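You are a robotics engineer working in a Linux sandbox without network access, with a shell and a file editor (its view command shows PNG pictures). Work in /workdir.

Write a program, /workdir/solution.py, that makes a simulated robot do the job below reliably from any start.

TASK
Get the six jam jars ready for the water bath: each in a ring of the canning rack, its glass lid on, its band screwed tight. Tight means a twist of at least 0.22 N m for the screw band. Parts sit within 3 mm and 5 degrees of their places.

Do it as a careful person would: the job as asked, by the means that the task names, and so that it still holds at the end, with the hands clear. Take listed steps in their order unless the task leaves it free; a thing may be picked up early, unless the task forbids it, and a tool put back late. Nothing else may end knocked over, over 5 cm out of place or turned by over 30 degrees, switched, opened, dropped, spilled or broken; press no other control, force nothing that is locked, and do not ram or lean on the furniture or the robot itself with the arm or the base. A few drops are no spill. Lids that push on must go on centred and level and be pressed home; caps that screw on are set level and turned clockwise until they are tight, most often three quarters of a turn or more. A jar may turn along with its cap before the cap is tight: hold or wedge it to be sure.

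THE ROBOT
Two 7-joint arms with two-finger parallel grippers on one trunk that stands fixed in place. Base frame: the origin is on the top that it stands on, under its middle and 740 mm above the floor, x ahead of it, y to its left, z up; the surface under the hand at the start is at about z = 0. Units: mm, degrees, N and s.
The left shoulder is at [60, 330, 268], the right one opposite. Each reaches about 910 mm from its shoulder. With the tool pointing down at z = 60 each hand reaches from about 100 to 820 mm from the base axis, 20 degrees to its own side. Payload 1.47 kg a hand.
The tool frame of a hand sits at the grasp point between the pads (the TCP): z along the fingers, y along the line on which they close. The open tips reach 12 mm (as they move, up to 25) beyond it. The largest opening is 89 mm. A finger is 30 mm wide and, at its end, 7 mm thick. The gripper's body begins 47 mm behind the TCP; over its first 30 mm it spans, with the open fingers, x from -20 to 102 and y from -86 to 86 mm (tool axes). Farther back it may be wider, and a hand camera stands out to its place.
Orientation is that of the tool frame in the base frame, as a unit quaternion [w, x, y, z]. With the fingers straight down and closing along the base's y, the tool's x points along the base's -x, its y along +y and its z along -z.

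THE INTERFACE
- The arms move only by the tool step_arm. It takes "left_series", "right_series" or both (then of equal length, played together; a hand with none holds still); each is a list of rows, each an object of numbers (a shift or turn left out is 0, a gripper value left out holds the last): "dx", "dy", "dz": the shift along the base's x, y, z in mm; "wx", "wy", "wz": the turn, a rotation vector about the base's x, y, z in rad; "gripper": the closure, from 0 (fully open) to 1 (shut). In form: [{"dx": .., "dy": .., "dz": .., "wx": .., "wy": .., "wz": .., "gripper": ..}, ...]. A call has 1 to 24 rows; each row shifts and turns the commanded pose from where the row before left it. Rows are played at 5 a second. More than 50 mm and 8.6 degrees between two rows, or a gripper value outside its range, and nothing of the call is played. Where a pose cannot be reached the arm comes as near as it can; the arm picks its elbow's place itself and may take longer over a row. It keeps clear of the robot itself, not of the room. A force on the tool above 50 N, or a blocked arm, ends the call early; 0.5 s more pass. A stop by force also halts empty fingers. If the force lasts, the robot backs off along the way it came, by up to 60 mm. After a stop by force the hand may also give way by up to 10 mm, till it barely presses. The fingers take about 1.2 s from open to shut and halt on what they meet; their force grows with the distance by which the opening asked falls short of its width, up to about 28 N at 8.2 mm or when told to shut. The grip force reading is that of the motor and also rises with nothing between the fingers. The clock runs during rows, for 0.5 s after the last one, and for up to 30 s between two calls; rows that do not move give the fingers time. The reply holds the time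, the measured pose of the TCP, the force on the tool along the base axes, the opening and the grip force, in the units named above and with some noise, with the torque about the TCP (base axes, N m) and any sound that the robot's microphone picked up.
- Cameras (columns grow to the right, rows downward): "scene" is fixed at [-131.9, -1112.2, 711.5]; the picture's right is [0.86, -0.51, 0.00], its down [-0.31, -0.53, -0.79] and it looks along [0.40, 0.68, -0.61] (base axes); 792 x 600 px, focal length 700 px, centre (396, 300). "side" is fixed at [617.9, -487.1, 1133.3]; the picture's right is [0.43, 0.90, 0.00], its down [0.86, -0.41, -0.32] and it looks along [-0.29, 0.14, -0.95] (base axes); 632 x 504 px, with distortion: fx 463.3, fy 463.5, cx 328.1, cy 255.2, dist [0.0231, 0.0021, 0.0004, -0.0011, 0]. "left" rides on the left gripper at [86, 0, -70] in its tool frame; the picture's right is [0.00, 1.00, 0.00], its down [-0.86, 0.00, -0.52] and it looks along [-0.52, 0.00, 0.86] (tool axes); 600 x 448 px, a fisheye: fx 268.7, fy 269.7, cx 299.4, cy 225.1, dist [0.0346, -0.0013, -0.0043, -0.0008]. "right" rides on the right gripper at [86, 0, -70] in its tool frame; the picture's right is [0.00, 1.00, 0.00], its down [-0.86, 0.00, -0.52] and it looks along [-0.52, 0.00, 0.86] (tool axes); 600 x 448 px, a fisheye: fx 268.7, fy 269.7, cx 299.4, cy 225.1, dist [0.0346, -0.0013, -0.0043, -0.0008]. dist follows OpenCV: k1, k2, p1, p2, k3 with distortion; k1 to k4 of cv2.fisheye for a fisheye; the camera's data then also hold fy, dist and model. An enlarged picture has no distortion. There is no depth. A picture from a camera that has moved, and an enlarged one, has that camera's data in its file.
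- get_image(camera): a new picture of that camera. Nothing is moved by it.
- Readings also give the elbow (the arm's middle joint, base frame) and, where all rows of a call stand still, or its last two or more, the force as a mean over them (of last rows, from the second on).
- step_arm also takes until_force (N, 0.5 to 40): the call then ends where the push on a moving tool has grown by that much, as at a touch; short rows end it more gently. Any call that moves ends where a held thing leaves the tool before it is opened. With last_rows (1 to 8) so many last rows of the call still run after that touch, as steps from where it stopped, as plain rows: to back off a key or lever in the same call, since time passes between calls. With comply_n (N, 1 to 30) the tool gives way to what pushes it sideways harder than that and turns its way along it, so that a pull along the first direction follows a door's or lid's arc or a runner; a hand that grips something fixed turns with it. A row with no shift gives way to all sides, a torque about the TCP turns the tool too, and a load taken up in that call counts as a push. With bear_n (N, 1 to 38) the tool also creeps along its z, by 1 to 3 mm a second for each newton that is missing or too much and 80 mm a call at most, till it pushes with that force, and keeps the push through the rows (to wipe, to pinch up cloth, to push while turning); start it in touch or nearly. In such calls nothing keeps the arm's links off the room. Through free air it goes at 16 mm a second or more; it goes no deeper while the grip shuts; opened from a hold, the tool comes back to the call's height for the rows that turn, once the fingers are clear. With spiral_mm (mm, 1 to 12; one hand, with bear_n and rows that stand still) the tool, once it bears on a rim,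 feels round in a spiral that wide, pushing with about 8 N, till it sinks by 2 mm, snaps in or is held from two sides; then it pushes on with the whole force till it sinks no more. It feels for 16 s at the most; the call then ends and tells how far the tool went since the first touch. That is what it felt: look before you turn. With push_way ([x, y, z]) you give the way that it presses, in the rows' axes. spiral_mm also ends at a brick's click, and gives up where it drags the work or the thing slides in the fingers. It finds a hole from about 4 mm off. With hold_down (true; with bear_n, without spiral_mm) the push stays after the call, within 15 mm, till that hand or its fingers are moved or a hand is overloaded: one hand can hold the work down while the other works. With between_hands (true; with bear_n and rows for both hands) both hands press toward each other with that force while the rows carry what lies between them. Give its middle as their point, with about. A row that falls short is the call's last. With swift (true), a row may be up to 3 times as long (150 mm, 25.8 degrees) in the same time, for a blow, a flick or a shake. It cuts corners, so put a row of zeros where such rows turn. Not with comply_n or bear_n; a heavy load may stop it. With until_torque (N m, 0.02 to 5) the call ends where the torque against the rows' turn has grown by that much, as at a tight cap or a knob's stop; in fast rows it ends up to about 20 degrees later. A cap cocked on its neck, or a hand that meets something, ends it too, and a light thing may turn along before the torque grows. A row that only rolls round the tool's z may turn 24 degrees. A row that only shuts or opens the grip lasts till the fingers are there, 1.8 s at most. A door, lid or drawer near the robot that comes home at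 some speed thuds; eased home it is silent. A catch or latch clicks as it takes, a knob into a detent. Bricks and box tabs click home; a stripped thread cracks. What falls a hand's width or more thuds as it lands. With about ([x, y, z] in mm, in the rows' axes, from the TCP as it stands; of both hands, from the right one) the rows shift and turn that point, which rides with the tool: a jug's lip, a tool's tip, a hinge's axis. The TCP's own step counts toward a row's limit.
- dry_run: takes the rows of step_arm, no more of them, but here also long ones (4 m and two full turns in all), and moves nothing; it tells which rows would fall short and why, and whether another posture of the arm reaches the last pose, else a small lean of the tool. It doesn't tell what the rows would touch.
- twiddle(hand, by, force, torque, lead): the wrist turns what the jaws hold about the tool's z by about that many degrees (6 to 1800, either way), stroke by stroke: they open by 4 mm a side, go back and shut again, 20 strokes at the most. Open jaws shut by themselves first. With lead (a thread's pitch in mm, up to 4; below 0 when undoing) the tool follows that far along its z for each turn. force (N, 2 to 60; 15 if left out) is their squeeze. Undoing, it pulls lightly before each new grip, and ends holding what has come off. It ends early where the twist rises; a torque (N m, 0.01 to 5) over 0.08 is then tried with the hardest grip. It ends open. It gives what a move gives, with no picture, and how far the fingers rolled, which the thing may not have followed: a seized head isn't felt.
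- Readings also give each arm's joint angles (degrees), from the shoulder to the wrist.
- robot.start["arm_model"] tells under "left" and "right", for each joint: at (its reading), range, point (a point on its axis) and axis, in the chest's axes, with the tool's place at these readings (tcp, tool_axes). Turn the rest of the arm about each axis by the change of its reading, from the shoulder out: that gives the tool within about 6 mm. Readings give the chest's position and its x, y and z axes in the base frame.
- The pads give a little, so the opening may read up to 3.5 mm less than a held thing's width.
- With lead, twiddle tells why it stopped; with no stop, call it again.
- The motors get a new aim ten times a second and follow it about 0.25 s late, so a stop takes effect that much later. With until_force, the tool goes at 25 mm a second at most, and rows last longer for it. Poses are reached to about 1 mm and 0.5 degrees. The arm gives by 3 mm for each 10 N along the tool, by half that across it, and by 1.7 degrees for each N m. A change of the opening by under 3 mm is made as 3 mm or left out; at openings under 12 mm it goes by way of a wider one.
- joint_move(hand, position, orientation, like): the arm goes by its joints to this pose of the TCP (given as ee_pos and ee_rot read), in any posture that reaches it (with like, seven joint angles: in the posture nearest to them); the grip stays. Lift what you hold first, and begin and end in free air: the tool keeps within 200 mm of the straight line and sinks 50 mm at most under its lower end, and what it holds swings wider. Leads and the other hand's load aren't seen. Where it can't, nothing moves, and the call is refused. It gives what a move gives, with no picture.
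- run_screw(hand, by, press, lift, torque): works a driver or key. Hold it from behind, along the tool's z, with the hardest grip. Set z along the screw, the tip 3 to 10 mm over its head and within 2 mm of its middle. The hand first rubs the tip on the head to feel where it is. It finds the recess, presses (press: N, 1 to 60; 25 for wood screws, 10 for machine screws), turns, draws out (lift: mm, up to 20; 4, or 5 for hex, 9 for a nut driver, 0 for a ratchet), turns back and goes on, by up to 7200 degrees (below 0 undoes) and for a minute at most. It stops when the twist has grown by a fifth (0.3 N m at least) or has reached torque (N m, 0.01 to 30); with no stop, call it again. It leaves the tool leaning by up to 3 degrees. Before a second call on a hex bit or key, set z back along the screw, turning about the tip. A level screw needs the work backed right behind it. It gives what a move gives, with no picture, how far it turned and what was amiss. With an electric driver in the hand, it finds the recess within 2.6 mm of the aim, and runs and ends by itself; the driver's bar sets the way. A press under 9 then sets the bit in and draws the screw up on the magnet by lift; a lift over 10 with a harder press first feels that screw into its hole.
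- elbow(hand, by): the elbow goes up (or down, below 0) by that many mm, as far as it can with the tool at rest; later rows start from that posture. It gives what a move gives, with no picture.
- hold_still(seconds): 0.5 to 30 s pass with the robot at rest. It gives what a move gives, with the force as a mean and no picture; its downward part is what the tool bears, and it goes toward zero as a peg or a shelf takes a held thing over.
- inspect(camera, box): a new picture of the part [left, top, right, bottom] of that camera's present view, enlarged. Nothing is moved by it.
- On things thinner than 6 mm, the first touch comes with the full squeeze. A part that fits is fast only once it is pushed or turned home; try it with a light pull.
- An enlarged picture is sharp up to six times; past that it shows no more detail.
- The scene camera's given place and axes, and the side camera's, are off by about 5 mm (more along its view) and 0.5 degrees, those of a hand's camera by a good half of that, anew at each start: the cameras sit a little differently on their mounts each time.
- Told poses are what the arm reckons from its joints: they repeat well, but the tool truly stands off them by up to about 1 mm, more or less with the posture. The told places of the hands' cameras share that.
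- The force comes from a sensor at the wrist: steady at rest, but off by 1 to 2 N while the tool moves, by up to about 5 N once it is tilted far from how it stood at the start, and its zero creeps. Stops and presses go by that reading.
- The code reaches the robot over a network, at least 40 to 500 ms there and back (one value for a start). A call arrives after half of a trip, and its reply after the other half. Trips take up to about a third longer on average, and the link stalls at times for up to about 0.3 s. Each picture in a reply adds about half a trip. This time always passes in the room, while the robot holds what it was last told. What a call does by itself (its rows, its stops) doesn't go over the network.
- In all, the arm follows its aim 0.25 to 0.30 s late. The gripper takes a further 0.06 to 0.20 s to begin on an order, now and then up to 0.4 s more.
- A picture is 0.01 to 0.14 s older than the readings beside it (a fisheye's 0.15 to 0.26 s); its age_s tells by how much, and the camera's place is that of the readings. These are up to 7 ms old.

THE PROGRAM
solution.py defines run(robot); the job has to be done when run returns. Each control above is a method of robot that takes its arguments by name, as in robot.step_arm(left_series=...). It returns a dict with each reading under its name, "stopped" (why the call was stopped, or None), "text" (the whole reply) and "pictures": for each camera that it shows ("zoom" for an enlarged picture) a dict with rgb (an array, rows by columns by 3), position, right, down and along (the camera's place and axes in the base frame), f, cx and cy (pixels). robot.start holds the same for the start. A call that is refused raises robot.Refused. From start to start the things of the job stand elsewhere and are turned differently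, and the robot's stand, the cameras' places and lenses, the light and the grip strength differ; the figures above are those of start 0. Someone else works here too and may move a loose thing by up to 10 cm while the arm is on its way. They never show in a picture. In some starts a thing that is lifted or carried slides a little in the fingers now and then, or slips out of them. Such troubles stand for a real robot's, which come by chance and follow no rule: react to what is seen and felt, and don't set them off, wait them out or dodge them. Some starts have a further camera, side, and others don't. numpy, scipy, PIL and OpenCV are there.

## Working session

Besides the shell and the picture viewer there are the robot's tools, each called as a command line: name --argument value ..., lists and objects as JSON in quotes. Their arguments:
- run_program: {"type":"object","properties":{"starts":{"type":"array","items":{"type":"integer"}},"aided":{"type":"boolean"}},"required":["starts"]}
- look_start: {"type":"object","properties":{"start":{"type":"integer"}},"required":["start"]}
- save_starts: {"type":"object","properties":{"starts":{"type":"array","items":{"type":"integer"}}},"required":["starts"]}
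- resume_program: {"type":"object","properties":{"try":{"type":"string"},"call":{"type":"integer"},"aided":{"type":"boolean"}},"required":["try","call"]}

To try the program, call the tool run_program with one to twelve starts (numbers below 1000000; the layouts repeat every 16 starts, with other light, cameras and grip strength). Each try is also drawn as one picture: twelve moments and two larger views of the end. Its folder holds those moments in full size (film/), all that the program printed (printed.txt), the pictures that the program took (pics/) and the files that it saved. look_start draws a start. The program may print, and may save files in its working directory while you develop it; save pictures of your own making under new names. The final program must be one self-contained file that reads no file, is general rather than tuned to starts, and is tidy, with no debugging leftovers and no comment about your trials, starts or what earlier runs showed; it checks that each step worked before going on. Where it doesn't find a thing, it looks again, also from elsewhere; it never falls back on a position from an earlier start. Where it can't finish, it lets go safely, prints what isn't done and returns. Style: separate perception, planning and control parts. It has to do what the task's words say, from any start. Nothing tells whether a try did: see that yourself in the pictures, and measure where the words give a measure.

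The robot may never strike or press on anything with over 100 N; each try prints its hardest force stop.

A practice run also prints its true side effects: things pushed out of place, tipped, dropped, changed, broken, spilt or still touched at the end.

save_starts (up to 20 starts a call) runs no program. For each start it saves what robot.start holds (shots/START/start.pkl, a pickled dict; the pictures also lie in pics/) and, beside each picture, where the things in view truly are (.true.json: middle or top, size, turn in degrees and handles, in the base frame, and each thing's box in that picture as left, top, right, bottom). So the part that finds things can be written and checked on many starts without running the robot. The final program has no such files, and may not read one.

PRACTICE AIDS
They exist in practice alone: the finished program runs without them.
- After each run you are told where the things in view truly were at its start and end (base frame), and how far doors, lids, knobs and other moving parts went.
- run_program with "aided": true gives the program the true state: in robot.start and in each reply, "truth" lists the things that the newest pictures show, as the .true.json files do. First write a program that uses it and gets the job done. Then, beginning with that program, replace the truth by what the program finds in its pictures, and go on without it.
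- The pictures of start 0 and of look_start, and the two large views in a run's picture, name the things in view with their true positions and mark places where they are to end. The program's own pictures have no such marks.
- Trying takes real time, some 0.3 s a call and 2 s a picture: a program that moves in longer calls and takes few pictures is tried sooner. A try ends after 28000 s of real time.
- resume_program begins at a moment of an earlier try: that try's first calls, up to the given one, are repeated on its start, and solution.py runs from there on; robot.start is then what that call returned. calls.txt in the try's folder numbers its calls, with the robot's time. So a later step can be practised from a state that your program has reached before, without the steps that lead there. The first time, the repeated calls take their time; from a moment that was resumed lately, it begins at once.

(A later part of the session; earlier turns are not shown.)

```bash
cd /workdir && cat dev/src/g_job.py
```

```text
# ---------------------------------------------------------------------------
# The job
# ---------------------------------------------------------------------------

# How far a ring has got, what it then lacks and how high it is filled.
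EMPTY, HAS_JAR, HAS_LID, HAS_BAND, DONE = range(5)
LACKS = ("has no jar", "has no lid", "has no band", "has a band that is not tight")
LEVELS = (0.0, 88.0, 95.0, 104.0, 98.0)

TIGHT = 0.45            # N m; a band keeps about two thirds of what it was turned with
HIGH_Z = 330.0          # the hand clears all things from here on
HOLD_Z = 222.0          # a level hand clears the racked jars here
PARKED_POSTURE = (-80.0, -15.0, 0.0, 116.0, 0.0, 79.0, 0.0)
LEVEL_POSTURE = (0.0, 15.0, 20.0, 135.0, 105.0, 75.0, 25.0)
# (distance, azimuth, roll) of the survey's views, from the arm's own side inwards.
SURVEY = ((380, 85, 90), (400, 45, 90), (400, 0, 90), (380, -45, -90), (330, -62, -130))
MIDDLE = np.array([330.0, 0.0])     # both arms reach the table round here
MAX_SETBACKS = 3        # for each ring


class Job:
    def __init__(self, robot):
        link = Link(robot)
        self.arms = [Arm(link, "left"), Arm(link, "right")]
        self.bench = Bench()
        self.stages = [EMPTY] * RING_COUNT
        self.setbacks = [0] * RING_COUNT
        self.mishaps = []       # (arm, place) of each thing that an arm could not get at
        self.surveys = 0

    # -- getting about --

    def other(self, arm):
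        return self.arms[arm is self.arms[0]]

    def nearest_arm(self, xy):
        return min(self.arms, key=lambda arm: self.effort(arm, xy) + norm(arm.shoulder[:2] - xy) / 1000)

    def effort(self, arm, xy):
        return strain(arm.shoulder, xy) + 8 * sum(who is arm and norm(where - xy) < 35
                                                  for who, where in self.mishaps)

    def obstacles(self, arm, apart_from=None):
        """What an arm must keep off; the robot wants extra room round its other shoulder."""
        things = self.bench.obstacles([LEVELS[stage] for stage in self.stages], apart_from)
        return np.vstack([things, [*self.other(arm).shoulder[:2], 140.0, 600.0]])

    def rise(self, arm, z):
        """Lifts the hand to a height, drawing it in where it cannot go straight up."""
        pose = arm.pose
        if pose.position[2] < z - 5:
            inward = unit(at_height(arm.shoulder + [350, 0, 0] - pose.position, 0))
            free = pose.at_z(np.clip(pose.position[2], 150, z))
            ways = [(free, pose.at_z(z).shifted(by * inward)) for by in (0, 50, 100, 200)]
            arm.move(*next(filter(arm.can_follow, ways), ways[-1]))

    def park(self, arm):
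        if arm.station != "parked":
            self.rise(arm, HIGH_Z)
            arm.go_by_joints(arm.outward_pose(400, 80, 0, HIGH_Z + 20), PARKED_POSTURE)
            arm.station = "parked"

    def travel(self, arm, xy, choices):
        """Goes to the first pose of the first choice of poses that the arm can follow."""
        arm.raise_elbow()
        points, obstacles = hand_points(arm.opening, arm.held), self.obstacles(arm)
        for poses in itertools.islice(choices, 31):
            path = route(arm.shoulder, arm.pose, poses[0], points, obstacles)
            if path and arm.can_follow([*path, *poses[1:]]):
                arm.move(*path)
                return poses[-1]
        self.mishaps.append((arm, xy))
        raise Setback(f"the {arm.hand} hand finds no free way")

    def hover(self, arm, xy, ranked, tried=()):
        """Goes over the best of some ranked poses, if it can at a heading not yet tried."""
        ranked = sorted(ranked, key=lambda item: sum(abs(wrap(item[1].heading - t)) < 70 for t in tried))
        return self.travel(arm, xy, [(pose.shifted(HOVER), pose) for _, pose in ranked])

    # -- looking --

    def survey(self):
        """Looks over the whole table with both hands, each time from other places."""
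        shift = wrap(self.surveys * 0.8, 2.0)
        self.surveys += 1
        views = {}
        for arm in self.arms:
            self.park(self.other(arm))
            self.park(arm)
            arm.set_opening(FULL_OPENING)
            views[arm] = []
            for distance, azimuth, roll in SURVEY:
                goal = arm.outward_pose(distance + 110 * abs(shift), azimuth + 12 * abs(shift),
                                        roll + 25 * shift, HIGH_Z)
                arm.move(*swing(arm.shoulder, arm.pose, goal, HIGH_Z))
                views[arm].append(arm.look())
            arm.table_colour = np.median([view.table_colour for view in views[arm]], axis=0)
        every_view = sum(views.values(), [])
        rack, score = max((find_rack(view) for view in every_view), key=lambda match: match[1])
        if score > 0.4:
            self.adopt_rack(rack)
        elif self.bench.rack is None:
            raise Setback("the rack is not to be seen")
        for arm in reversed(self.arms):
            if not arm.mount.any() and max(self.stages) == EMPTY:
                self.calibrate(arm)
            for view in views[arm]:
                view.remount(arm.mount)
        for view in every_view:
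            self.bench.update(view)
        note_bench(self)  #D

    def adopt_rack(self, rack):
        """Takes a new pose of the rack over so that its rings keep their numbers."""
        old = self.bench.rack or rack
        self.bench.rack = Rack(rack.xy, old.yaw + wrap(rack.yaw - old.yaw, 60.0))

    def calibrate(self, arm):
        """Finds how the hand's camera sits on its mount, from four views of the empty rack."""
        out = self.bench.rack.xy - arm.shoulder[:2]
        if norm(out) > 760:
            return
        self.park(self.other(arm))
        centre = arm.shoulder[:2] + unit(out) * np.clip(norm(out), 290, 570)
        views = []
        for roll, aside, z in ((-135, 60, 250), (-45, -60, 160), (45, 60, 250), (135, -60, 160)):
            axes = tool_axes(bearing(out) + arm.side * roll)
            self.travel(arm, centre, [[Pose(at_height(centre, z) + aside * axes[:, 1], axes)]])
            views.append(arm.look())
        racks, scores = zip(*map(find_rack, views))
        rack = Rack(np.median([rack.xy for rack in racks], axis=0), racks[np.argmax(scores)].yaw)
        mount = np.zeros(6)
        for _ in range(3):
            rack, share, mount = fit_rack(views, rack, mount)
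        note("calibrated", arm.hand, mount, share, rack)  #D
        if share > 0.55:
            self.adopt_rack(rack)
            arm.mount = mount

    def refit_rack(self, view):
        rack, share, _ = fit_rack([view], self.bench.rack)
        if share < 0.3:
            moved, moved_share, _ = fit_rack([view], find_rack(view)[0])
            if moved_share > share + 0.1:
                rack, share = moved, moved_share
        note("   rack", rack.xy, round(rack.yaw, 2), round(share, 2))  #D
        if share > 0.12:
            self.adopt_rack(rack)

    def views_of(self, arm, xy):
        """Looks at a place from above, from one side after the other."""
        out = xy - arm.shoulder[:2]
        over = at_height(arm.shoulder[:2] + unit(out) * np.clip(norm(out), 230, 600), 230)
        tried = []
        for _ in range(3):
            rolls = sorted(range(-150, 151, 30), key=lambda r: abs(r - arm_plane(arm.shoulder, arm.pose)[2]))
            poses = [Pose(over, tool_axes(bearing(out) + roll)) for roll in rolls
                     if all(abs(wrap(bearing(out) + roll - t)) > 80 for t in tried)]
            choices = [[pose.shifted(up * UP)] for up in (0, 100) for pose in poses]
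            tried.append(self.travel(arm, xy, choices).heading)
            yield arm.look()

    def read_rack(self):
        """Looks into the rack from two sides and takes over how far each ring has got."""
        arm = self.nearest_arm(self.bench.rack.xy)
        self.park(self.other(arm))
        seen = [EMPTY] * RING_COUNT
        for view in itertools.islice(self.views_of(arm, self.bench.rack.xy), 2):
            self.refit_rack(view)
            self.bench.update(view)
            for ring, (stage, kind) in itertools.product(range(RING_COUNT), enumerate(KINDS, HAS_JAR)):
                if self.seated(view, ring, kind):
                    seen[ring] = max(seen[ring], stage)
        note("read rack", seen, "was", self.stages)  #D
        self.stages = [DONE if (known, stage) == (DONE, HAS_BAND) else stage
                       for known, stage in zip(self.stages, seen)]

    def seat(self, ring, kind):
        return at_height(self.bench.rack.ring(ring), kind.seat_z)

    def seated(self, view, ring, kind):
        """The part of a kind that a view shows in its place in a ring, or None."""
        heights = (-6, -4, -2, 0, 2) if kind is BAND else (0,)
        return find_near(view, kind, self.seat(ring, kind), heights=heights)

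    # -- taking and setting down --

    def pick(self, arm, part, leans=LEANS):
        """Takes a loose part, following it if it has been moved."""
        kind, tried = part.kind, []
        self.park(self.other(arm))
        arm.set_opening(kind.width + FINGER_ROOM)
        for _ in range(4):
            ranked = grasps(arm.shoulder, arm.pose, part, self.obstacles(arm, part.xy), leans)
            grasp = self.hover(arm, part.xy, ranked, tried)
            seen = [p for p in self.bench.update(arm.look()) if p.kind is kind and norm(p.xy - part.xy) < 45]
            if not seen:
                note("   not seen; gone", part not in self.bench.loose)  #D
                tried.append(grasp.heading)
                if part in self.bench.loose and len(tried) < 2:
                    continue
                self.bench.forget(part)
                raise Moved(f"a {kind.name} is no longer where it was seen")
            grasp = grasp.shifted(seen[0].foot - part.foot)
            moved, part = norm(seen[0].xy - part.xy), seen[0]
            room = clearance(grasp, hand_points(arm.opening), self.obstacles(arm, part.xy))
            note("   pick", part.xy, "moved %.1f room %.1f score %.2f" % (moved, room, part.score), "lean %.0f" % angle_between(grasp.axes[:, 2], -UP), joints(arm))  #D
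            if moved < 10 and room > 1:
                return self.take(arm, part, grasp)
        raise Setback(f"the {kind.name} does not stay in one place")

    def take(self, arm, part, grasp):
        kind = part.kind
        arm.move(grasp.shifted((kind.height - kind.tip_z + 20) * UP))
        if arm.touch(grasp, 5.0, 5.0) > 2.5:
            raise Setback(f"the fingers met something on their way round the {kind.name}")
        if not arm.grip(kind.width):
            note("   width", arm.opening)  #D
            arm.set_opening(kind.width + FINGER_ROOM)
            raise Setback(f"the grip missed the {kind.name}")
        arm.held = arm.pose.local(part)
        arm.held.foot[1] = 0.0
        self.bench.forget(part)

    def check_hold(self, arm):
        """Measures how the held part sits in the fingers now, and gives the view."""
        view, kind = arm.look(), arm.held.kind
        if not arm.grips(kind.width):
            raise Setback(f"the {kind.name} is no longer firmly in the hand")
        held = find_held(view, arm.held)
        note("   held", held.foot, "slid", held.foot - arm.held.foot, "turned %.1f" % angle_between(held.axis, arm.held.axis), "score %.2f" % held.score, joints(arm))  #D
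        if held.score > 0.3:
            arm.held = held
        return view

    def sight(self, arm, ring, tried):
        """Measures the held part and its place in one picture; gives the pose that seats it."""
        kind = arm.held.kind
        under = {LID: JAR, BAND: LID}.get(kind)
        for wanted in (0.7, 0.6, 0.0, 0.0):
            seat = self.seat(ring, kind)
            ranked = ranked_poses(arm.shoulder, arm.pose, arm.held, seat, self.obstacles(arm, seat[:2]), True)
            planned = self.hover(arm, seat[:2], ranked, tried)
            tried.append(planned.heading)
            view = self.check_hold(arm)
            self.refit_rack(view)
            seat = self.seat(ring, kind)
            if under:
                base = self.seated(view, ring, under)
                note("   base", base and (base.xy - seat[:2], "%.2f" % base.score))  #D
                if base is None or base.score < wanted:
                    continue
                seat = at_height(base.xy, kind.seat_z)
            pose = holding_pose(arm.held, seat, planned.heading)
            if norm(pose.position - planned.position) < 8:
                return pose
        raise Setback(f"the place for the {kind.name} in ring {ring + 1} is not plainly seen")

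    def place(self, arm, ring):
        """Seats the held part in or over a ring and lets go of it."""
        kind, tried = arm.held.kind, []
        for _ in range(2):
            if self.feel_home(arm, self.sight(arm, ring, tried)):
                return self.let_go(arm)
        raise Setback(f"the {kind.name} does not go home in ring {ring + 1}")

    @staticmethod
    def feel_home(arm, pose):
        """Lowers the held part to its seat; where it catches on a rim, tries a little beside."""
        kind = arm.held.kind
        depth = kind.entry_z - kind.seat_z
        arm.move(pose.shifted((CARRY_Z - kind.seat_z) * UP))
        drift = np.zeros(3)
        for offset in [np.zeros(3), *kind.play * direction(pose.heading + np.array([0, 180, 90, 270]))]:
            aim = pose.shifted(offset - drift)
            if arm.touch(aim.shifted((depth + 3) * UP), 4.0, 5.0) > 3:
                return False
            if arm.touch(aim.shifted((depth - 3) * UP), 3.0, 1.2) < 1.2:
                arm.touch(aim.shifted(-3 * UP), 3.0, 2.5)
            gap = arm.pose.position[2] - pose.position[2]
            note("   touched gap %.1f" % gap, "offset", offset[:2], "off", arm.pose.position[:2] - pose.position[:2])  #D
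            if gap < min(depth / 3, 5):
                return True
            drift = 0.7 * at_height(arm.pose.position - aim.position, 0)
            arm.move(aim.shifted((max(gap, depth) + 4) * UP))
        return False

    def set_down(self, arm, near):
        """Stands the held part on a free spot of the table near a place."""
        def choices():
            obstacles = self.obstacles(arm)
            for xy in sorted(self.bench.free_spots(obstacles), key=lambda xy: norm(xy - near)):
                ranked = ranked_poses(arm.shoulder, arm.pose, arm.held, at_height(xy, 0), obstacles, True)
                yield from ((pose.shifted(HOVER), pose) for _, pose in ranked[:1])

        for _ in range(3):
            pose = self.travel(arm, near, choices())
            foot = pose.world(arm.held).foot
            self.bench.update(self.check_hold(arm))
            pose = holding_pose(arm.held, foot, pose.heading)
            if clearance(pose, hand_points(arm.opening, arm.held), self.obstacles(arm)) > 5:
                break
        arm.move(pose.shifted(40 * UP))
        arm.touch(pose.shifted(-10 * UP), 3.0, 3.0)
        self.let_go(arm)
        self.bench.update(arm.look())

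    @staticmethod
    def let_go(arm):
        arm.set_opening(arm.held.kind.width + 8)
        arm.held = None
        arm.move(arm.pose.shifted(0.8 * HOVER))

    def recover(self):
        """Empties and lifts both hands and looks at how things stand."""
        for arm in self.arms:
            if arm.held and arm.grips(arm.held.kind.width):
                self.set_down(arm, arm.pose.position[:2])
            arm.held = None
        for arm in self.arms:
            if not arm.station:
                self.rise(arm, 230.0)
                arm.set_opening(FULL_OPENING)
                self.bench.update(arm.look())
                note_truth()  #D
        self.read_rack()
        note_bench(self)  #D

    # -- the steps --

    def choose(self, parts, rings):
        """The next (arm, part, ring, leans), from the least awkward pairing of parts and rings.

        With no leans, the arm is to pass the part to the middle of the table for the other.
        """
        ways = {}
        for arm in self.arms:
            leans = {}
            for kind, ring in itertools.product({part.kind for part in parts}, rings):
                seat = self.seat(ring, kind)
                obstacles = self.obstacles(arm, seat[:2])
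                leans[kind, ring] = tuple(lean for lean in LEANS if ranked_poses(
                    arm.shoulder, arm.pose, planned_hold(kind, lean), seat, obstacles, True))
            for part in parts:
                obstacles = self.obstacles(arm, part.xy)
                best = {allowed: grasps(arm.shoulder, arm.pose, part, obstacles, allowed or LEANS)[:1]
                        for allowed in {(), *leans.values()}}
                for ring in rings:
                    for allowed in {(), leans[part.kind, ring]}:
                        onward = self.effort(arm, self.bench.rack.ring(ring)) if allowed else 14
                        for merit, _ in best[allowed]:
                            cost = self.effort(arm, part.xy) + onward - merit / 4
                            ways.setdefault((part, ring), []).append((cost, arm, part, ring, allowed))
        ways = {pair: min(options, key=lambda way: way[0]) for pair, options in ways.items()}
        costs = np.array([ways.get(pair, [99])[0] for pair in itertools.product(parts, rings)])
        pairs = zip(*linear_sum_assignment(costs.reshape(len(parts), len(rings))))
        paired = [ways[parts[i], rings[j]] for i, j in pairs if (parts[i], rings[j]) in ways]
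        return min(paired, key=lambda way: way[0] + 2 * (way[1].station == "parked"), default=[0])[1:]

    def fit_next(self, stage, rings):
        kinds = (JAR, CLOSED_JAR) if stage == EMPTY else (KINDS[stage],)
        self.ring = rings[0]
        choice = self.choose([part for part in self.bench.loose if part.kind in kinds], rings)
        if not choice:
            self.survey()
            raise Setback(f"no {kinds[0].name} was within reach")
        arm, part, ring, leans = choice
        self.ring = ring
        note(part.kind.name, part.xy, arm.hand, "ring", ring, self.bench.rack.ring(ring), leans)  #D
        self.pick(arm, part, leans or LEANS)
        if not leans:
            self.set_down(arm, MIDDLE)
            raise Moved(f"the {part.kind.name} has to go on with the other hand")
        self.place(arm, ring)
        views = itertools.chain([arm.look()], self.views_of(arm, self.bench.rack.ring(ring)))
        if not any(self.seated(view, ring, part.kind) for view in views):
            raise Setback(f"the {part.kind.name} is not to be seen in ring {ring + 1}")
        self.stages[ring] = HAS_BAND if part.kind is CLOSED_JAR else stage + 1

    def stand_by(self, holder):
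        """Brings the holding hand, level and open, to the side of the rack."""
        if holder.station != "standing by":
            self.park(self.other(holder))
            self.rise(holder, HIGH_Z)
            holder.set_opening(FULL_OPENING)
            xy = self.bench.rack.xy + [0, 260 * holder.side]
            holder.go_by_joints(side_pose(holder.side, at_height(xy, HIGH_Z)), LEVEL_POSTURE)
            holder.move(side_pose(holder.side, at_height(xy, HOLD_Z + 10)))
            holder.station = "standing by"

    def screw_next(self, rings):
        """Runs a band down, twists it tight and puts the jar back."""
        def effort(choice):
            arm, ring = choice
            return (self.effort(arm, self.bench.rack.ring(ring))
                    + norm(arm.shoulder[:2] - self.bench.rack.xy) / 500 + 2 * (arm.station == "standing by"))

        turner, ring = min(itertools.product(self.arms, rings), key=effort)
        holder, self.ring = self.other(turner), ring
        note("screw ring", ring, self.bench.rack.ring(ring), turner.hand)  #D
        self.stand_by(holder)
        self.reach_round_band(turner, ring)
        self.run_down(turner)
        self.tighten(turner, holder)
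        self.place(turner, ring)
        self.stages[ring] = DONE

    def reach_round_band(self, arm, ring):
        """Puts the open fingers round a seated band, with the wrist wound back."""
        seat, hold = self.seat(ring, BAND), planned_hold(replace(BAND, tip_z=0.5))
        heading = bearing(seat - arm.shoulder) + 150
        pose = holding_pose(hold, seat, heading)
        self.rise(arm, 200.0)
        arm.set_opening(BAND.width + 8)
        self.hover(arm, seat[:2], [(0, pose)])
        for view in itertools.chain([arm.look()], self.views_of(arm, seat[:2])):
            self.refit_rack(view)
            if band := self.seated(view, ring, BAND):
                break
        else:
            raise Setback(f"ring {ring + 1} shows no band")
        note("   band", band.foot - seat, "score %.2f" % band.score, joints(arm))  #D
        pose = holding_pose(hold, band.foot, heading)
        self.travel(arm, seat[:2], [(pose.shifted(35 * UP), pose.shifted(-6 * UP))])
        if arm.touch(pose, 5.0, 5.0) > 2.5:
            raise Setback("the fingers met something on their way round the band")

    @staticmethod
    def run_down(arm):
        """Turns a band down its thread till it sinks no more, as the jar then turns along."""
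        for stroke in range(5):
            if stroke:
                arm.roll(-300)
            gripped = arm.grip(BAND.width)
            before = arm.pose.position[2]
            stopped = gripped and arm.roll(300, bear_n=4.0)
            arm.set_opening(BAND.width + 8)
            if stopped or not gripped:
                raise Setback("the band does not turn as it should")
            sunk = before - arm.pose.position[2]
            note("   stroke sunk %.1f" % sunk, arm.pose.position, joints(arm))  #D
            if sunk < 1.5 and stroke:
                return

    def tighten(self, turner, holder):
        """Lifts a closed jar to the holding hand and twists its band tight."""
        _, azimuth, roll = arm_plane(turner.shoulder, turner.pose)
        turner.roll(roll - (wrap(90 - azimuth - 50, 180) + 50))
        back, waiting = np.array([0.0, holder.side, 0.0]), holder.pose
        jar = Part(CLOSED_JAR, at_height(turner.pose.position, JAR.seat_z))
        free = turner.pose.shifted((CARRY_Z - JAR.seat_z) * UP)
        for shift in range(0, 321, 40):
            foot = at_height(jar.xy + shift * unit(MIDDLE + 150 * back[:2] - jar.xy), HOLD_Z - 30)
            raised = turner.pose.shifted(foot - jar.foot)
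            hold = side_pose(holder.side, foot + 30 * UP + 6 * back)
            if holder.can_follow([hold.shifted(90 * back), hold.shifted(-10 * back)]) and turner.can_follow([free, raised]):
                break
        else:
            self.mishaps.append((turner, jar.xy))
            raise Setback("the two hands do not meet")
        empty = turner.settle()[0]
        if not turner.grip(BAND.width):
            raise Setback("the grip missed the band")
        turner.held = turner.pose.local(jar)
        turner.move(free, raised)
        force, zero = turner.settle()
        note("   lifted shift", shift, "weight", force - empty)  #D
        if (empty - force)[2] < 1.8:
            turner.held = planned_hold(replace(BAND, tip_z=0.5))
            turner.held.kind = BAND
            raise Setback("the band came off without its jar")
        holder.move(hold.shifted(90 * back), hold.shifted(50 * back))
        holder.look()  #D
        if holder.touch(hold, 5.0, 5.0) > 3 or not holder.grip(JAR.width):
            raise Setback("the holding hand missed the jar")
        note("   holder", holder.opening, joints(holder), "turner F, M", *turner.settle())  #D
        twist = 0.0
        for _ in range(30):
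            if twist < 0.08:
                turner.roll(40, step=2.0, until_torque=0.12)
            else:
                turner.roll(max((TIGHT - twist) / 0.08, 0.8), step=2.0)
            twist = turner.settle()[1][2] - zero[2]
            note("   twist %.2f heading %.1f" % (twist, turner.pose.heading), holder._reading("moment")[2])  #D
            if twist > TIGHT - 0.03:
                break
        turner.roll(-twist / 0.08, step=2.0)
        holder.set_opening(FULL_OPENING)
        holder.move(hold.shifted(90 * back), waiting)
        holder.station = "standing by"

    def begin(self):
        for arm in self.arms:
            self.rise(arm, HIGH_Z + 20)
        for _ in range(2):
            if any(len(self.bench.parts(kind)) < RING_COUNT for kind in KINDS):
                self.survey()

    def run(self):
        self.begin()
        while rings := [ring for ring in range(RING_COUNT)
                        if self.stages[ring] < DONE and self.setbacks[ring] < MAX_SETBACKS]:
            checkpoint(self)  #D
            stage = min(self.stages[ring] for ring in rings)
            rings = [ring for ring in rings if self.stages[ring] == stage]
            try:
                if stage == HAS_BAND:
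                    self.screw_next(rings)
                else:
                    self.fit_next(stage, rings)
            except Moved as setback:
                note("MOVED", setback)  #D
                self.setbacks[self.ring] += 0.5
            except Setback as setback:
                note("SETBACK", setback)  #D
                self.setbacks[self.ring] += 1
                if stage == HAS_BAND and "slipped" not in str(setback):  #D
                    raise  #D
                self.recover()


def run(robot):
    Job(robot).run()
```

```bash
cd /workdir && cat dev/src/b_view.py dev/src/c_parts.py
```

```text
# ---------------------------------------------------------------------------
# Perception
# ---------------------------------------------------------------------------

CAMERA_PLACE = np.array([86.0, 0.0, -70.0])     # in the tool's frame


def sample(image, uv):
    """Bilinear samples of an image at pixel places of any shape."""
    flat = uv.reshape(-1, 2).astype(np.float32)
    padded = np.resize(flat, (-(-len(flat) // 1024), 1024, 2))
    values = cv2.remap(image, padded, None, cv2.INTER_LINEAR)
    values = values.reshape(-1, *image.shape[2:])[:len(flat)]
    return values.reshape(uv.shape[:-1] + image.shape[2:])


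def edge_field(image, blur, floor):
    """Edge direction as a doubled-angle vector whose length saturates at one."""
    smooth = cv2.GaussianBlur(image, (0, 0), blur)
    du = cv2.Scharr(smooth, -1, 1, 0, scale=1 / 32)
    dv = cv2.Scharr(smooth, -1, 0, 1, scale=1 / 32)
    uu, vv, uv = (du * du).sum(-1), (dv * dv).sum(-1), (du * dv).sum(-1)
    return np.dstack([uu - vv, 2 * uv]) / (uu + vv + floor ** 2)[..., None]


class View:
    """A picture from a hand's fisheye camera.

    mount corrects the camera's told place: a shift (mm) and a rotation vector
    (degrees), both in tool axes.
    """

    def __init__(self, picture, hand, opening, mount, table_colour=None):
        self.rgb = picture["rgb"].astype(np.float32)
        self.hand, self.opening = hand, opening
        self.told_axes = np.array([picture[k] for k in ("right", "down", "along")], float).T
        self.focal = np.array([picture["f"], picture.get("fy", picture["f"])])
        self.centre = np.array([picture["cx"], picture["cy"]])
        self.lens = np.r_[np.asarray(picture["dist"], float)[3::-1], 1.0]
        self._hues = {}
        self.remount(mount)
        self.table_colour = self._commonest_green() if table_colour is None else table_colour

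    def remount(self, mount):
        self.origin = self.hand.position + self.hand.axes @ (CAMERA_PLACE + mount[:3])
        self.axes = turn(self.hand.axes @ mount[3:], 1.0) @ self.told_axes

    def project(self, points):
        local = (points - self.origin) @ self.axes
        off_axis = norm(local[..., :2]) + 1e-9
        theta = np.minimum(np.arctan2(off_axis, local[..., 2]), 1.45)
        radius = theta * np.polyval(self.lens, theta ** 2)
        return local[..., :2] * (radius / off_axis)[..., None] * self.focal + self.centre

    def project_curve(self, points, tangents):
        """Pixel places of curve points and the curve's normals in the picture."""
        uv = self.project(points)
        along = unit(self.project(points + 0.2 * tangents) - uv)
        return uv, np.stack([along[..., 1], -along[..., 0]], -1)

    def silhouette(self, points, grow=0):
        """Mask of the convex outline of some points."""
        mask = np.zeros(self.rgb.shape[:2], np.uint8)
        hull = cv2.convexHull(self.project(points.reshape(-1, 3)).round().astype(np.int32))
        cv2.fillConvexPoly(mask, hull, 1)
        return cv2.dilate(mask, np.ones((2 * grow + 1,) * 2, np.uint8)) > 0

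    @cached_property
    def usable(self):
        """One where the picture shows the room, zero on the lens's rim and the hand."""
        rows, cols = np.indices(self.rgb.shape[:2])
        mask = np.hypot(cols - self.centre[0], rows - self.centre[1]) < 1.1 * self.focal[0]
        mask[:2] = False
        half = self.opening / 2
        tip = finger_reach(self.opening)
        boxes = [((-22, 22), (-52, 52), (-60, -47))]
        for side in (-1, 1):
            boxes.append(((-15, 15), (side * half, side * (half + 10)), (tip - 38, tip)))
            boxes.append(((-14, 14), (side * (half - 5), side * (half + 40)), (-55, tip - 38)))
        for box in boxes:
            corners = np.array(list(itertools.product(*box)))
            mask &= ~self.silhouette(self.hand.position + corners @ self.hand.axes.T, grow=2)
        return mask.astype(np.float32)

    @cached_property
    def tone(self):
        """The picture with its highlights compressed, so that edges in shade count too."""
        return np.sqrt(self.rgb + 4.0)

    def hue(self, look):
        """The picture in the hue of a look, and its gradient, whose length saturates at one."""
        if look.hue not in self._hues:
            image = (60 * np.log(self.rgb + 8) if look.dark else self.rgb) @ np.float32(look.hue)
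            slope = np.dstack(np.gradient(cv2.GaussianBlur(image, (0, 0), 1.0))[::-1])
            self._hues[look.hue] = image, slope / np.hypot(norm(slope), 2.0)[..., None]
        return self._hues[look.hue]

    @cached_property
    def wires(self):
        """How much brighter each pixel is than what lies beside it, from 0 to 1."""
        grey = cv2.GaussianBlur(self.tone.min(-1), (0, 0), 0.7)
        ridge = np.maximum(grey - cv2.GaussianBlur(grey, (0, 0), 2.5), 0)
        return ridge / (ridge + 0.7) * self.usable

    def _commonest_green(self):
        """The colour of the table, in a view from high up."""
        spots = self.project(lifted(self.origin[:2] + grid((-250, -250), (250, 250), 8), 0))
        colours = sample(self.rgb, spots)[sample(self.usable, spots) > 0.9]
        greenness = colours[:, 1] / (colours[:, 0] + colours[:, 2] + 20)
        return np.median(colours[greenness > np.percentile(greenness, 40)], axis=0)

    def tint(self, rgb):
        """Log brightness, redness and blueness of colours, against the table's."""
        red, green, blue = np.moveaxis(np.log((rgb + 8) / (self.table_colour + 8)), -1, 0)
        return np.stack([green, red - green, blue - green], -1)

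    def tint_at(self, points):
        return self.tint(sample(self.rgb, self.project(points)))

    def shows_table(self, points):
        """Whether the line of sight through each point plainly ends on the bare table."""
        tint = self.tint_at(points)
        return ((norm(tint[..., 1:]) < 0.15) & (np.abs(tint[..., 0] + 0.25) < 0.65)
                & (sample(self.usable, self.project(points)) > 0.9))

    def slant(self, points):
        """The tangent of the angle from the vertical at which points are seen."""
        sight = self.origin - points
        return norm(sight[..., :2]) / np.maximum(sight[..., 2], 1.0)

    def outline(self, look, foot, axis, count=48):
        """Points and tangents of the edges of a part (or of many), and which of them show.

        The tangents run anticlockwise round the part, as the camera sees it.
        """
        foot, axis = np.broadcast_arrays(foot, axis)
        above = dot(self.origin - foot, axis)[..., None]
        aside = self.origin - foot - above * axis
        curves, shown = [], []
        for radius, height, side in look.edges:
            centre, facing = foot + height * axis, np.sign(above - height)
            points, tangents = circle(centre, abs(radius), axis, count)
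            curves.append((points, tangents * np.sign(radius) * facing[..., None]))
            shown.append(side * facing * dot(points - centre[..., None, :], self.origin - points) >= 0)
        for side in (-1, 1) if look.flank else ():
            radius, low, high = look.flank
            cos = np.minimum(radius / norm(aside), 1.0)[..., None]
            out = cos * unit(aside) + side * np.sqrt(1 - cos ** 2) * np.cross(axis, unit(aside))
            along = axis[..., None, :] * np.ones((count // 4, 1))
            heights = np.linspace(low, high, count // 4)[:, None]
            curves.append(((foot + radius * out)[..., None, :] + heights * along, side * along))
            shown.append(np.repeat(cos < 1, count // 4, -1))
        return *joined(curves), np.concatenate(shown, -1)

    def support(self, look, foot, axis, count=48):
        """How well the picture's edges run along those of a part (or of many), from 0 to 1."""
        points, tangents, shown = self.outline(look, foot, axis, count)
        uv, inward = self.project_curve(points, tangents)
        match = np.maximum(dot(sample(self.hue(look)[1], uv), inward), 0) ** 3
        seen = sample(self.usable, uv) * shown
        return (match * seen).sum(-1) / np.maximum(seen.sum(-1), 0.6 * shown.sum(-1))

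    def trace(self, points, tangents, shown, reach, look=None):
        """Finds the edge of a look (or else a wire) beside each curve point, within reach pixels.

        Gives the pixel places, the normals and which of the points have one.
        """
        uv, normal = self.project_curve(points, tangents)
        steps = np.arange(-reach - 2, reach + 2.01, 0.125)
        across = uv[:, None] + normal[:, None] * steps[:, None]
        if look:
            profile = sample(self.hue(look)[0], across)
            strength = 8 * ndimage.gaussian_filter1d(profile, 5, 1, order=1, mode="nearest")
        else:
            profile = sample(self.rgb, across).mean(-1)
            strength = -64 * ndimage.gaussian_filter1d(profile, 7, 1, order=2, mode="nearest")
        strength, steps = strength[:, 16:-16], steps[16:-16]
        best = strength.argmax(1)
        found = ((best > 0) & (best < len(steps) - 1) & (strength.max(1) > 3)
                 & (sample(self.usable, uv) > 0.9) & shown)
        return uv + normal * steps[best, None], normal, found

    def misfit(self, points, traced):
        """Pixel distances from curve points to what trace() found for them."""
        uv, normal, found = traced
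        return ((self.project(points) - uv) * normal).sum(-1)[found]


def finger_reach(opening):
    """How far the fingertips stand out beyond the TCP."""
    return float(np.interp(opening, [0, 30, 52, 60, 75, 89], [25, 24, 21.5, 20.2, 16.7, 12]))


def robust_fit(misfit, values, expected, spread):
    """Gauss-Newton on pixel misfits that discounts outliers, with a prior on the values."""
    prior = np.diag((0.5 / np.asarray(spread, float)) ** 2)
    for _ in range(4):
        error = misfit(values)
        slope = np.stack([(misfit(values + step) - error) / 0.01
                          for step in 0.01 * np.eye(len(values))], 1)
        weighted = slope.T / (1 + (error / 0.4) ** 2)
        values = values - np.linalg.solve(weighted @ slope + prior,
                                          weighted @ error + prior @ (values - expected))
    return values


def find_rack(view):
    """The best match of the rack's wires anywhere in a view, and its score."""
    step = 1.5
    places = view.origin[:2] + grid((-480, -480), (480, 480), step)
    wires = sample(view.wires, view.project(lifted(places, WIRE_Z)))
    radius = norm(grid((-126, -126), (126, 126), step))
    score = 1.0
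    for wanted in (HUB_RADIUS, HOOP_RADIUS):
        kernel = np.exp(-0.5 * ((radius - wanted) / 1.2) ** 2)
        score = score * cv2.filter2D(wires, -1, (kernel / kernel.sum()).astype(np.float32))
    xy = places[np.unravel_index(score.argmax(), score.shape)]
    racks = [Rack(xy, yaw) for yaw in np.arange(0.0, 60.0, 1.0)]
    scores = [sample(view.wires, view.project(rack_outline(r)[0])).mean() for r in racks]
    return racks[int(np.argmax(scores))], max(scores)


def fit_rack(views, rack, mount=None):
    """Refines the rack's pose on its wires and gives it with the share of wire that fits.

    With a mount, the camera's mount is refined too and given as a third value;
    that needs views from several turns of the hand.
    """
    values = np.r_[rack.xy, rack.yaw, [] if mount is None else mount]

    def outline(v):
        if mount is not None:
            for view in views:
                view.remount(v[3:])
        return rack_outline(Rack(v[:2], v[2]))

    def misfit(v):
        points = outline(v)[0]
        return np.concatenate([view.misfit(points, t) for view, t in zip(views, traced)])

    for reach in (5, 3, 2, 1.5):
        curve = outline(values)
        traced = [view.trace(*curve, True, reach) for view in views]
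        values = robust_fit(misfit, values, np.r_[values[:3], np.zeros(len(values) - 3)],
                            [20, 20, 20, 3, 3, 3, 0.2, 0.2, 0.2][:len(values)])
    share = (np.abs(misfit(values)) < 0.5).sum() / (len(views) * len(curve[0]))
    return Rack(values[:2], values[2]), share, values[3:]


def ring_matches(view, kind):
    """Places on the table where the edges of a kind of part show."""
    height, step = kind.top.edges[0][1], 1.5
    span = np.clip(1.3 * (view.origin[2] - height), 30, 450) + 33
    places = view.origin[:2] + grid((-span, -span), (span, span), step)
    uv = view.project(lifted(places, height))
    edges = edge_field(sample(view.tone, uv), 0.8, 0.25) * sample(view.usable, uv)[..., None]
    offset = grid((-33, -33), (33, 33), step)
    weight = sum(np.exp(-0.5 * (norm(offset) - abs(radius)) ** 2) for radius, _, _ in kind.top.edges)
    doubled = 2 * np.arctan2(offset[..., 0], offset[..., 1])
    score = sum(cv2.filter2D(edges[..., i], -1, weight * wave(doubled) / weight.sum())
                for i, wave in enumerate((np.cos, np.sin)))
    peaks = places[(score > 0.35) & (score == ndimage.maximum_filter(score, 9))]
    return peaks[view.slant(lifted(peaks, height)) < 1.3]


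def has_colours(view, part):
    """Whether a part's top has the colours of its kind, allowing for glare."""
    radius, height, _ = part.kind.top.edges[0]
    rings = [view.tint_at(circle(part.foot + height * part.axis, r, part.axis, 24)[0])
             for r in (8, 15, radius - 4, radius + 4)]
    light, red, blue = np.concatenate(rings[:3]).T
    _, hole, rim, outside = (np.median(ring, axis=0) for ring in rings)
    if part.kind is JAR:
        return ((np.median(red) > 0.3 or np.median(light) > outside[0] + 0.5)
                and np.percentile(red, 10) > -0.06 and np.percentile(blue, 20) > 0.15)
    if part.kind is LID:
        on_table = view.shows_table(circle(part.foot + height * part.axis, radius + 6)[0]).mean() > 0.85
        return np.percentile(red, 10) < (0.03 if on_table else -0.06) and np.percentile(blue, 20) > 0.05
    golden = np.percentile(rings[2][:, 2], 20) < -0.1
    return hole[1] < 0.35 and (golden or rim[0] > hole[0] + 0.5)


def fit_part(view, part, look, rise=0.02, swing=0.02, roll=0.02):
    """Refines a part's pose on its edges.

    rise, swing and roll tell how unsure its height is, and its tilts about the tool's y and x.
    """
    height = look.edges[0][1]

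    def placed(v):
        axis = turn(view.hand.axes[:, :2] @ v[3:], 1.0) @ part.axis
        return v[:3] - height * axis, axis

    def misfit(v):
        return view.misfit(view.outline(look, *placed(v), 96)[0], traced)

    values = expected = np.r_[part.foot + height * part.axis, 0.0, 0.0]
    for reach in (3, 2, 1.5):
        traced = view.trace(*view.outline(look, *placed(values), 96), reach, look)
        values = robust_fit(misfit, values, expected, [5, 5, rise, roll, swing])
    return Part(part.kind, *placed(values), score=float(view.support(look, *placed(values))))


def find_parts(view):
    """The parts that stand upright on the table, the surest first."""
    found = []
    for kind in (*KINDS, CLOSED_JAR):
        radius, height, _ = kind.top.edges[0]
        for xy in ring_matches(view, kind):
            part = Part(kind, at_height(xy, 0))
            around = circle(at_height(xy, height), radius + 10)[0]
            if has_colours(view, part) and view.shows_table(around).mean() > 0.1:
                found.append(fit_part(view, part, kind.top))
    parts = []
    for part in sorted(found, key=lambda p: -p.score):
        if (part.score > (0.6 if part.kind is JAR else 0.8)
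                and all(norm(part.xy - other.xy) > 50 for other in parts)):
            parts.append(part)
    return parts


def find_near(view, kind, foot, span=6.0, heights=(0.0,)):
    """The upright part of a kind whose foot is near the given one, or None."""
    shifts = grid((-span, -span), (span, span), 1.0).reshape(-1, 2)
    feet = np.concatenate([foot + lifted(shifts, z) for z in heights])
    best = feet[view.support(kind.top, feet, UP).argmax()]
    part = fit_part(view, Part(kind, best), kind.top, 0.02 if len(heights) == 1 else 2.0)
    return part if part.score > (0.5 if kind is JAR else 0.65) and has_colours(view, part) else None


def find_held(view, held):
    """Where a held part is now, in the tool's frame.

    It can only have slid along the pads and turned about the closing line. Its distance shows
    poorly, so what has not plainly moved stays, and what has is taken to have slid downwards.
    """
    look = held.kind.body
    height = look.edges[0][1]
    view = copy.copy(view)
    view.usable = np.ones_like(view.usable)     # the fingers hide nothing that is between them
    expected = view.hand.world(held)
    top = expected.foot + height * expected.axis
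    along_x, closing, along_z = view.hand.axes.T

    def search(span, step, swing):
        tops = top + grid((-span, -span), (span, span), step).reshape(-1, 2) @ [along_x, along_z]
        axes = turn(closing, np.arange(-swing, swing + 1.0, 2.0)) @ expected.axis
        scores = np.array([view.support(look, tops - height * axis, axis, 32) for axis in axes])
        i, j = np.unravel_index(scores.argmax(), scores.shape)
        best = Part(held.kind, tops[j] - height * axes[i], axes[i])
        return fit_part(view, best, look, 0.3, swing + 0.02)

    part, turned = search(9, 0.6, 0), search(18, 1.2, 30)
    if turned.score > part.score + 0.1:
        part = turned
    else:
        moved = part.foot - expected.foot
        ray, ahead = unit(top - view.origin), np.cross(UP, closing)
        if abs(moved @ np.cross(ray, closing)) < 1.2:
            part.foot = expected.foot + closing * (moved @ closing)
        else:
            part.foot = part.foot - ray * np.clip(moved @ ahead / (ray @ ahead), -4, 4)
    return replace(view.hand.local(part), score=part.score)
```

```bash
cd /workdir && tail -22 runs/019_start12/log.txt | cut -c1-260; echo; tail -22 runs/019_start3/log.txt | cut -c1-260
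```

```text
[843 1381s]    dry: right hand would fall short: row 3, 4, 5, 6, 7, 8, 9 (row 3: the arm would meet the robot's body; short by 1.0 mm and 27.0 degrees; another posture of the arm reaches the last pose)
[844 1381s]    dry: right hand would fall short: row 3, 4, 5, 6, 7, 8, 9, 10, 11, 12 (row 3: the arm would meet the robot's body; short by 1.0 mm and 23.0 degrees; another posture of the arm reaches the last pose)
[845 1381s]    dry: right hand would fall short: row 3, 4, 5, 6, 7, 8, 9, 10 (row 3: the arm would meet the robot's body; short by 2.0 mm and 21.0 degrees; another posture of the arm reaches the last pose)
[846 1381s]    dry: right hand would fall short: row 3, 4, 5, 6, 7, 8, 9, 10, 11 (row 3: the arm would meet the robot's body; short by 1.0 mm and 25.0 degrees; another posture of the arm reaches the last pose)
[847 1381s]    dry: right hand would fall short: row 3, 4, 5, 6, 7, 8, 9 (row 3: the arm would meet the robot's body; short by 1.0 mm and 23.0 degrees; another posture of the arm reaches the last pose)
[848 1381s]    dry: right hand would fall short: row 3, 4, 5, 6, 7, 8, 9, 10, 11, 12 (row 3: the arm would meet the robot's body; short by 1.0 mm and 23.0 degrees; another posture of the arm reaches the last pose)
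[849 1381s]    dry: right hand would fall short: row 3, 4, 5, 6, 7, 8, 9 (row 3: the arm would meet the robot's body; short by 1.0 mm and 23.0 degrees; another posture of the arm reaches the last pose)
[850 1381s]    dry: right hand would fall short: row 3, 4, 5, 6, 7, 8, 9, 10 (row 3: the arm would meet the robot's body; short by 2.0 mm and 25.0 degrees; another posture of the arm reaches the last pose)
[851 1381s]    dry: right hand would fall short: row 3, 4, 5, 6, 7, 8, 9, 10, 11, 12, 13 (row 3: the arm would meet the robot's body; short by 1.0 mm and 27.0 degrees; another posture of the arm reaches the last pose)
[852 1381s]    dry: right hand would fall short: row 3, 4, 5, 6, 7, 8, 9, 10, 11, 12 (row 3: the arm would meet the robot's body; short by 1.0 mm and 26.0 degrees; another posture of the arm reaches the last pose)
[853 1381s]    dry: right hand would fall short: row 3, 4, 5, 6, 7, 8, 9, 10, 11 (row 3: the arm would meet the robot's body; short by 1.0 mm and 22.0 degrees; another posture of the arm reaches the last pose)
[854 1381s]    dry: right hand would fall short: row 3, 4, 5, 6, 7, 8, 9 (row 3: the arm would meet the robot's body; short by 1.0 mm and 25.0 degrees; another posture of the arm reaches the last pose)
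[855 1381s]    dry: right hand would fall short: row 3, 4, 5, 6, 7, 8, 9 (row 3: the arm would meet the robot's body; short by 1.0 mm and 24.0 degrees; another posture of the arm reaches the last pose)
[856 1381s]    dry: right hand would fall short: row 3, 4, 5, 6, 7, 8 (row 3: the arm would meet the robot's body; short by 2.0 mm and 27.0 degrees; another posture of the arm reaches the last pose)
[857 1381s]    dry: right hand would fall short: row 3, 4, 5, 6, 7, 8, 9, 10, 11 (row 3: the arm would meet the robot's body; short by 1.0 mm and 21.0 degrees; another posture of the arm reaches the last pose)
[858 1381s]    dry: right hand would fall short: row 3, 4, 5, 6, 7, 8, 9, 10, 11, 12, 13 (row 3: the arm would meet the robot's body; short by 1.0 mm and 23.0 degrees; another posture of the arm reaches the last pose)
[859 1381s]    dry: right hand would fall short: row 3, 4, 5, 6, 7, 8 (row 3: the arm would meet the robot's body; short by 2.0 mm and 27.0 degrees; another posture of the arm reaches the last pose)
[860 1381s]    dry: right hand would fall short: row 3, 4, 5, 6, 7, 8, 9, 10, 11, 12, 13 (row 3: the arm would meet the robot's body; short by 1.0 mm and 23.0 degrees; another posture of the arm reaches the last pose)
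[861 1381s]    dry: right hand would fall short: row 3, 4, 5, 6, 7, 8, 9 (row 3: the arm would meet the robot's body; short by 1.0 mm and 25.0 degrees; another posture of the arm reaches the last pose)
[862 1381s]    dry: right hand would fall short: row 3, 4, 5, 6, 7, 8, 9 (row 3: the arm would meet the robot's body; short by 1.0 mm and 24.0 degrees; another posture of the arm reaches the last pose)
[862 1381s] SETBACK the right hand finds no free way
[862 1381s] end [4, 4, 4, 3, 3, 3] real 2095

[1066 2006s]    dry: left hand would fall short: row 2, 3, 4, 5, 6, 7, 8, 9, 10 (row 2: joint 7 at its end (1 is at the shoulder); short by 29.0 mm and 1.0 degrees; another posture of the arm reaches the last pose)
[1067 2006s]    dry: left hand would fall short: row 2 (row 2: joint 7 at its end (1 is at the shoulder); short by 29.0 mm and 1.0 degrees; another posture of the arm reaches the last pose)
[1068 2006s]    dry: left hand would fall short: row 2, 3, 4, 5, 6, 7, 8, 9, 10 (row 2: joint 7 at its end (1 is at the shoulder); short by 29.0 mm and 1.0 degrees; another posture of the arm reaches the last pose)
[1069 2006s]    dry: left hand would fall short: row 2, 3, 4, 5, 6, 7, 8, 9, 10, 11 (row 2: joint 7 at its end (1 is at the shoulder); short by 29.0 mm and 1.0 degrees; another posture of the arm reaches the last pose)
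[1070 2006s]    dry: left hand would fall short: row 2, 3, 4, 5, 6, 7, 8, 9, 10, 11 (row 2: joint 7 at its end (1 is at the shoulder); short by 29.0 mm and 1.0 degrees; another posture of the arm reaches the last pose)
[1071 2006s]    dry: left hand would fall short: row 2, 3, 4, 5, 6, 7, 8, 9, 10, 11 (row 2: joint 7 at its end (1 is at the shoulder); short by 29.0 mm and 1.0 degrees; another posture of the arm reaches the last pose)
[1072 2006s]    dry: left hand would fall short: row 2, 3, 4, 5, 6, 7, 8, 9, 10, 11, 12 (row 2: joint 7 at its end (1 is at the shoulder); short by 29.0 mm and 1.0 degrees; another posture of the arm reaches the last pose
[1073 2006s]    dry: left hand would fall short: row 2, 3, 4, 5, 6, 7, 8, 9, 10, 11, 12, 13 (row 2: joint 7 at its end (1 is at the shoulder); short by 29.0 mm and 1.0 degrees; another posture of the arm reaches the last 
[1074 2006s]    dry: left hand would fall short: row 2, 3, 4, 5, 6, 7, 8, 9 (row 2: joint 7 at its end (1 is at the shoulder); short by 29.0 mm and 1.0 degrees; another posture of the arm reaches the last pose)
[1075 2006s]    dry: left hand would fall short: row 2, 3, 4, 5, 6, 7, 8, 9 (row 2: joint 7 at its end (1 is at the shoulder); short by 29.0 mm and 1.0 degrees; another posture of the arm reaches the last pose)
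[1076 2006s]    dry: left hand would fall short: row 2, 3, 4, 5, 6, 7, 8, 9 (row 2: joint 7 at its end (1 is at the shoulder); short by 29.0 mm and 1.0 degrees; another posture of the arm reaches the last pose)
[1077 2006s]    dry: left hand would fall short: row 2, 3, 4, 5, 6, 7, 8, 9, 10, 11, 12, 13 (row 2: joint 7 at its end (1 is at the shoulder); short by 29.0 mm and 1.0 degrees; another posture of the arm reaches the last 
[1078 2006s]    dry: left hand would fall short: row 2, 3, 4, 5, 6, 7, 8, 9, 10, 11, 12, 13 (row 2: joint 7 at its end (1 is at the shoulder); short by 29.0 mm and 1.0 degrees; another posture of the arm reaches the last 
[1079 2006s]    dry: left hand would fall short: row 2, 3, 4, 5, 6, 7, 8, 9 (row 2: joint 7 at its end (1 is at the shoulder); short by 29.0 mm and 1.0 degrees; another posture of the arm reaches the last pose)
[1080 2006s]    dry: left hand would fall short: row 2 (row 2: joint 7 at its end (1 is at the shoulder); short by 29.0 mm and 1.0 degrees; another posture of the arm reaches the last pose)
[1081 2006s]    dry: left hand would fall short: row 2, 3, 4, 5, 6, 7, 8, 9 (row 2: joint 7 at its end (1 is at the shoulder); short by 29.0 mm and 1.0 degrees; another posture of the arm reaches the last pose)
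[1082 2006s]    dry: left hand would fall short: row 2, 3, 4, 5, 6, 7, 8, 9 (row 2: joint 7 at its end (1 is at the shoulder); short by 29.0 mm and 1.0 degrees; another posture of the arm reaches the last pose)
[1083 2006s]    dry: left hand would fall short: row 2, 3, 4, 5, 6, 7, 8 (row 2: joint 7 at its end (1 is at the shoulder); short by 29.0 mm and 1.0 degrees; another posture of the arm reaches the last pose)
[1084 2006s]    dry: left hand would fall short: row 2, 3, 4, 5, 6, 7, 8, 9 (row 2: joint 7 at its end (1 is at the shoulder); short by 29.0 mm and 1.0 degrees; another posture of the arm reaches the last pose)
[1085 2006s]    dry: left hand would fall short: row 2, 3, 4, 5, 6, 7, 8, 9 (row 2: joint 7 at its end (1 is at the shoulder); short by 29.0 mm and 1.0 degrees; another posture of the arm reaches the last pose)
[1085 2006s] SETBACK the left hand finds no free way
[1085 2006s] end [4, 4, 4, 4, 4, 3] real 2942
```

```bash
cd /workdir && grep -v "dry:" runs/019_start12/log.txt | tail -42 | cut -c1-200; echo; grep -v "dry:" runs/019_start3/log.txt | tail -20 | cut -c1-200
```

```text
[786 1329s]    stop: stopped in row 2 (right hand): the torque grew by the amount asked; the com [ 254.4 -326.8  278.9] 21
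[787 1330s]    twist -0.12 heading 165.1 -0.3
[788 1331s]    stop: stopped in row 3 (right hand): the torque grew by the amount asked; the com [ 254.2 -326.8  278.6] 21
[789 1332s]    twist -0.04 heading 164.4 -0.39
[790 1333s]    stop: stopped in row 3 (right hand): the torque grew by the amount asked; the com [ 254.2 -326.8  278.5] 21
[791 1334s]    twist -0.02 heading 163.8 -0.38
[792 1335s]    stop: stopped in row 3 (right hand): the torque grew by the amount asked; the com [ 254.1 -326.7  278.3] 21
[793 1337s]    twist -0.19 heading 163.4 -0.23
[794 1338s]    stop: stopped in row 2 (right hand): the torque grew by the amount asked; the com [ 254.  -326.7  278.1] 21
[795 1339s]    twist -0.01 heading 162.9 -0.43
[796 1340s]    stop: stopped in row 2 (right hand): the torque grew by the amount asked; the com [ 254.1 -326.8  277.8] 21
[797 1341s]    twist -0.19 heading 162.5 -0.24
[798 1342s]    stop: stopped in row 2 (right hand): the torque grew by the amount asked; the com [ 254.2 -326.8  277.6] 21
[799 1343s]    twist -0.16 heading 162.1 -0.26
[800 1344s]    stop: stopped in row 3 (right hand): the torque grew by the amount asked; the com [ 254.1 -326.8  277.5] 21
[801 1346s]    twist -0.19 heading 161.2 -0.19
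[802 1347s]    stop: stopped in row 3 (right hand): the torque grew by the amount asked; the com [ 254.  -326.8  277.3] 21
[803 1348s]    twist -0.16 heading 160.9 -0.22
[804 1349s]    stop: stopped in row 2 (right hand): the torque grew by the amount asked; the com [ 253.8 -326.6  277.2] 21
[805 1350s]    twist -0.24 heading 160.2 -0.19
[806 1351s]    stop: stopped in row 2 (right hand): the torque grew by the amount asked; the com [ 253.6 -326.5  277.1] 21
[807 1352s]    twist -0.12 heading 159.5 -0.35
[808 1354s]    stop: stopped in row 3 (right hand): the torque grew by the amount asked; the com [ 253.3 -326.7  277. ] 21
[809 1355s]    twist -0.29 heading 159.0 -0.18
[810 1356s]    stop: stopped in row 3 (right hand): the torque grew by the amount asked; the com [ 253.1 -326.7  276.8] 21
[811 1357s]    twist -0.17 heading 158.4 -0.21
[812 1358s]    stop: stopped in row 2 (right hand): the torque grew by the amount asked; the com [ 253.  -326.7  276.6] 21
[813 1359s]    twist -0.07 heading 158.0 -0.41
[814 1360s]    stop: stopped in row 3 (right hand): the torque grew by the amount asked; the com [ 252.9 -326.3  276.2] 21
[815 1362s]    twist -0.12 heading 157.3 -0.29
[816 1363s]    stop: stopped in row 3 (right hand): the torque grew by the amount asked; the com [ 252.9 -326.3  276.2] 21
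[817 1364s]    twist -0.10 heading 156.8 -0.31
[818 1365s]    stop: stopped in row 3 (right hand): the torque grew by the amount asked; the com [ 252.6 -326.2  276. ] 21
[819 1366s]    twist -0.24 heading 156.0 -0.17
[820 1368s]    stop: stopped in row 3 (right hand): the torque grew by the amount asked; the com [ 252.5 -326.2  275.8] 21
[821 1369s]    twist 0.06 heading 155.2 -0.52
[822 1370s]    stop: stopped in row 2 (right hand): the torque grew by the amount asked; the com [ 252.2 -326.3  275.8] 21
[823 1371s]    twist -0.05 heading 154.8 -0.45
[824 1372s]    stop: stopped in row 3 (right hand): the torque grew by the amount asked; the com [ 251.8 -326.3  275.7] 21
[825 1373s]    twist 0.04 heading 154.0 -0.5
[862 1381s] SETBACK the right hand finds no free way
[862 1381s] end [4, 4, 4, 3, 3, 3] real 2095

[1014 1886s]    twist 0.06 heading 94.1 -0.24
[1016 1892s]    twist 0.05 heading 94.1 -0.2
[1018 1899s]    twist 0.06 heading 94.1 -0.16
[1020 1906s]    twist 0.05 heading 94.1 -0.25
[1022 1912s]    twist 0.06 heading 94.1 -0.22
[1024 1919s]    twist 0.05 heading 94.1 -0.17
[1026 1925s]    twist 0.04 heading 94.1 -0.19
[1028 1932s]    twist 0.05 heading 94.1 -0.24
[1030 1938s]    twist 0.04 heading 94.1 -0.14
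[1032 1945s]    twist 0.06 heading 94.1 -0.2
[1034 1951s]    twist 0.03 heading 94.1 -0.15
[1036 1958s]    twist 0.04 heading 94.1 -0.21
[1038 1964s]    twist 0.04 heading 94.1 -0.17
[1040 1971s]    twist 0.03 heading 94.1 -0.19
[1042 1978s]    twist 0.04 heading 94.1 -0.15
[1044 1984s]    twist 0.03 heading 94.1 -0.15
[1046 1990s]    twist 0.02 heading 94.1 -0.13
[1048 1997s]    twist 0.02 heading 94.1 -0.13
[1085 2006s] SETBACK the left hand finds no free way
[1085 2006s] end [4, 4, 4, 4, 4, 3] real 2942
```

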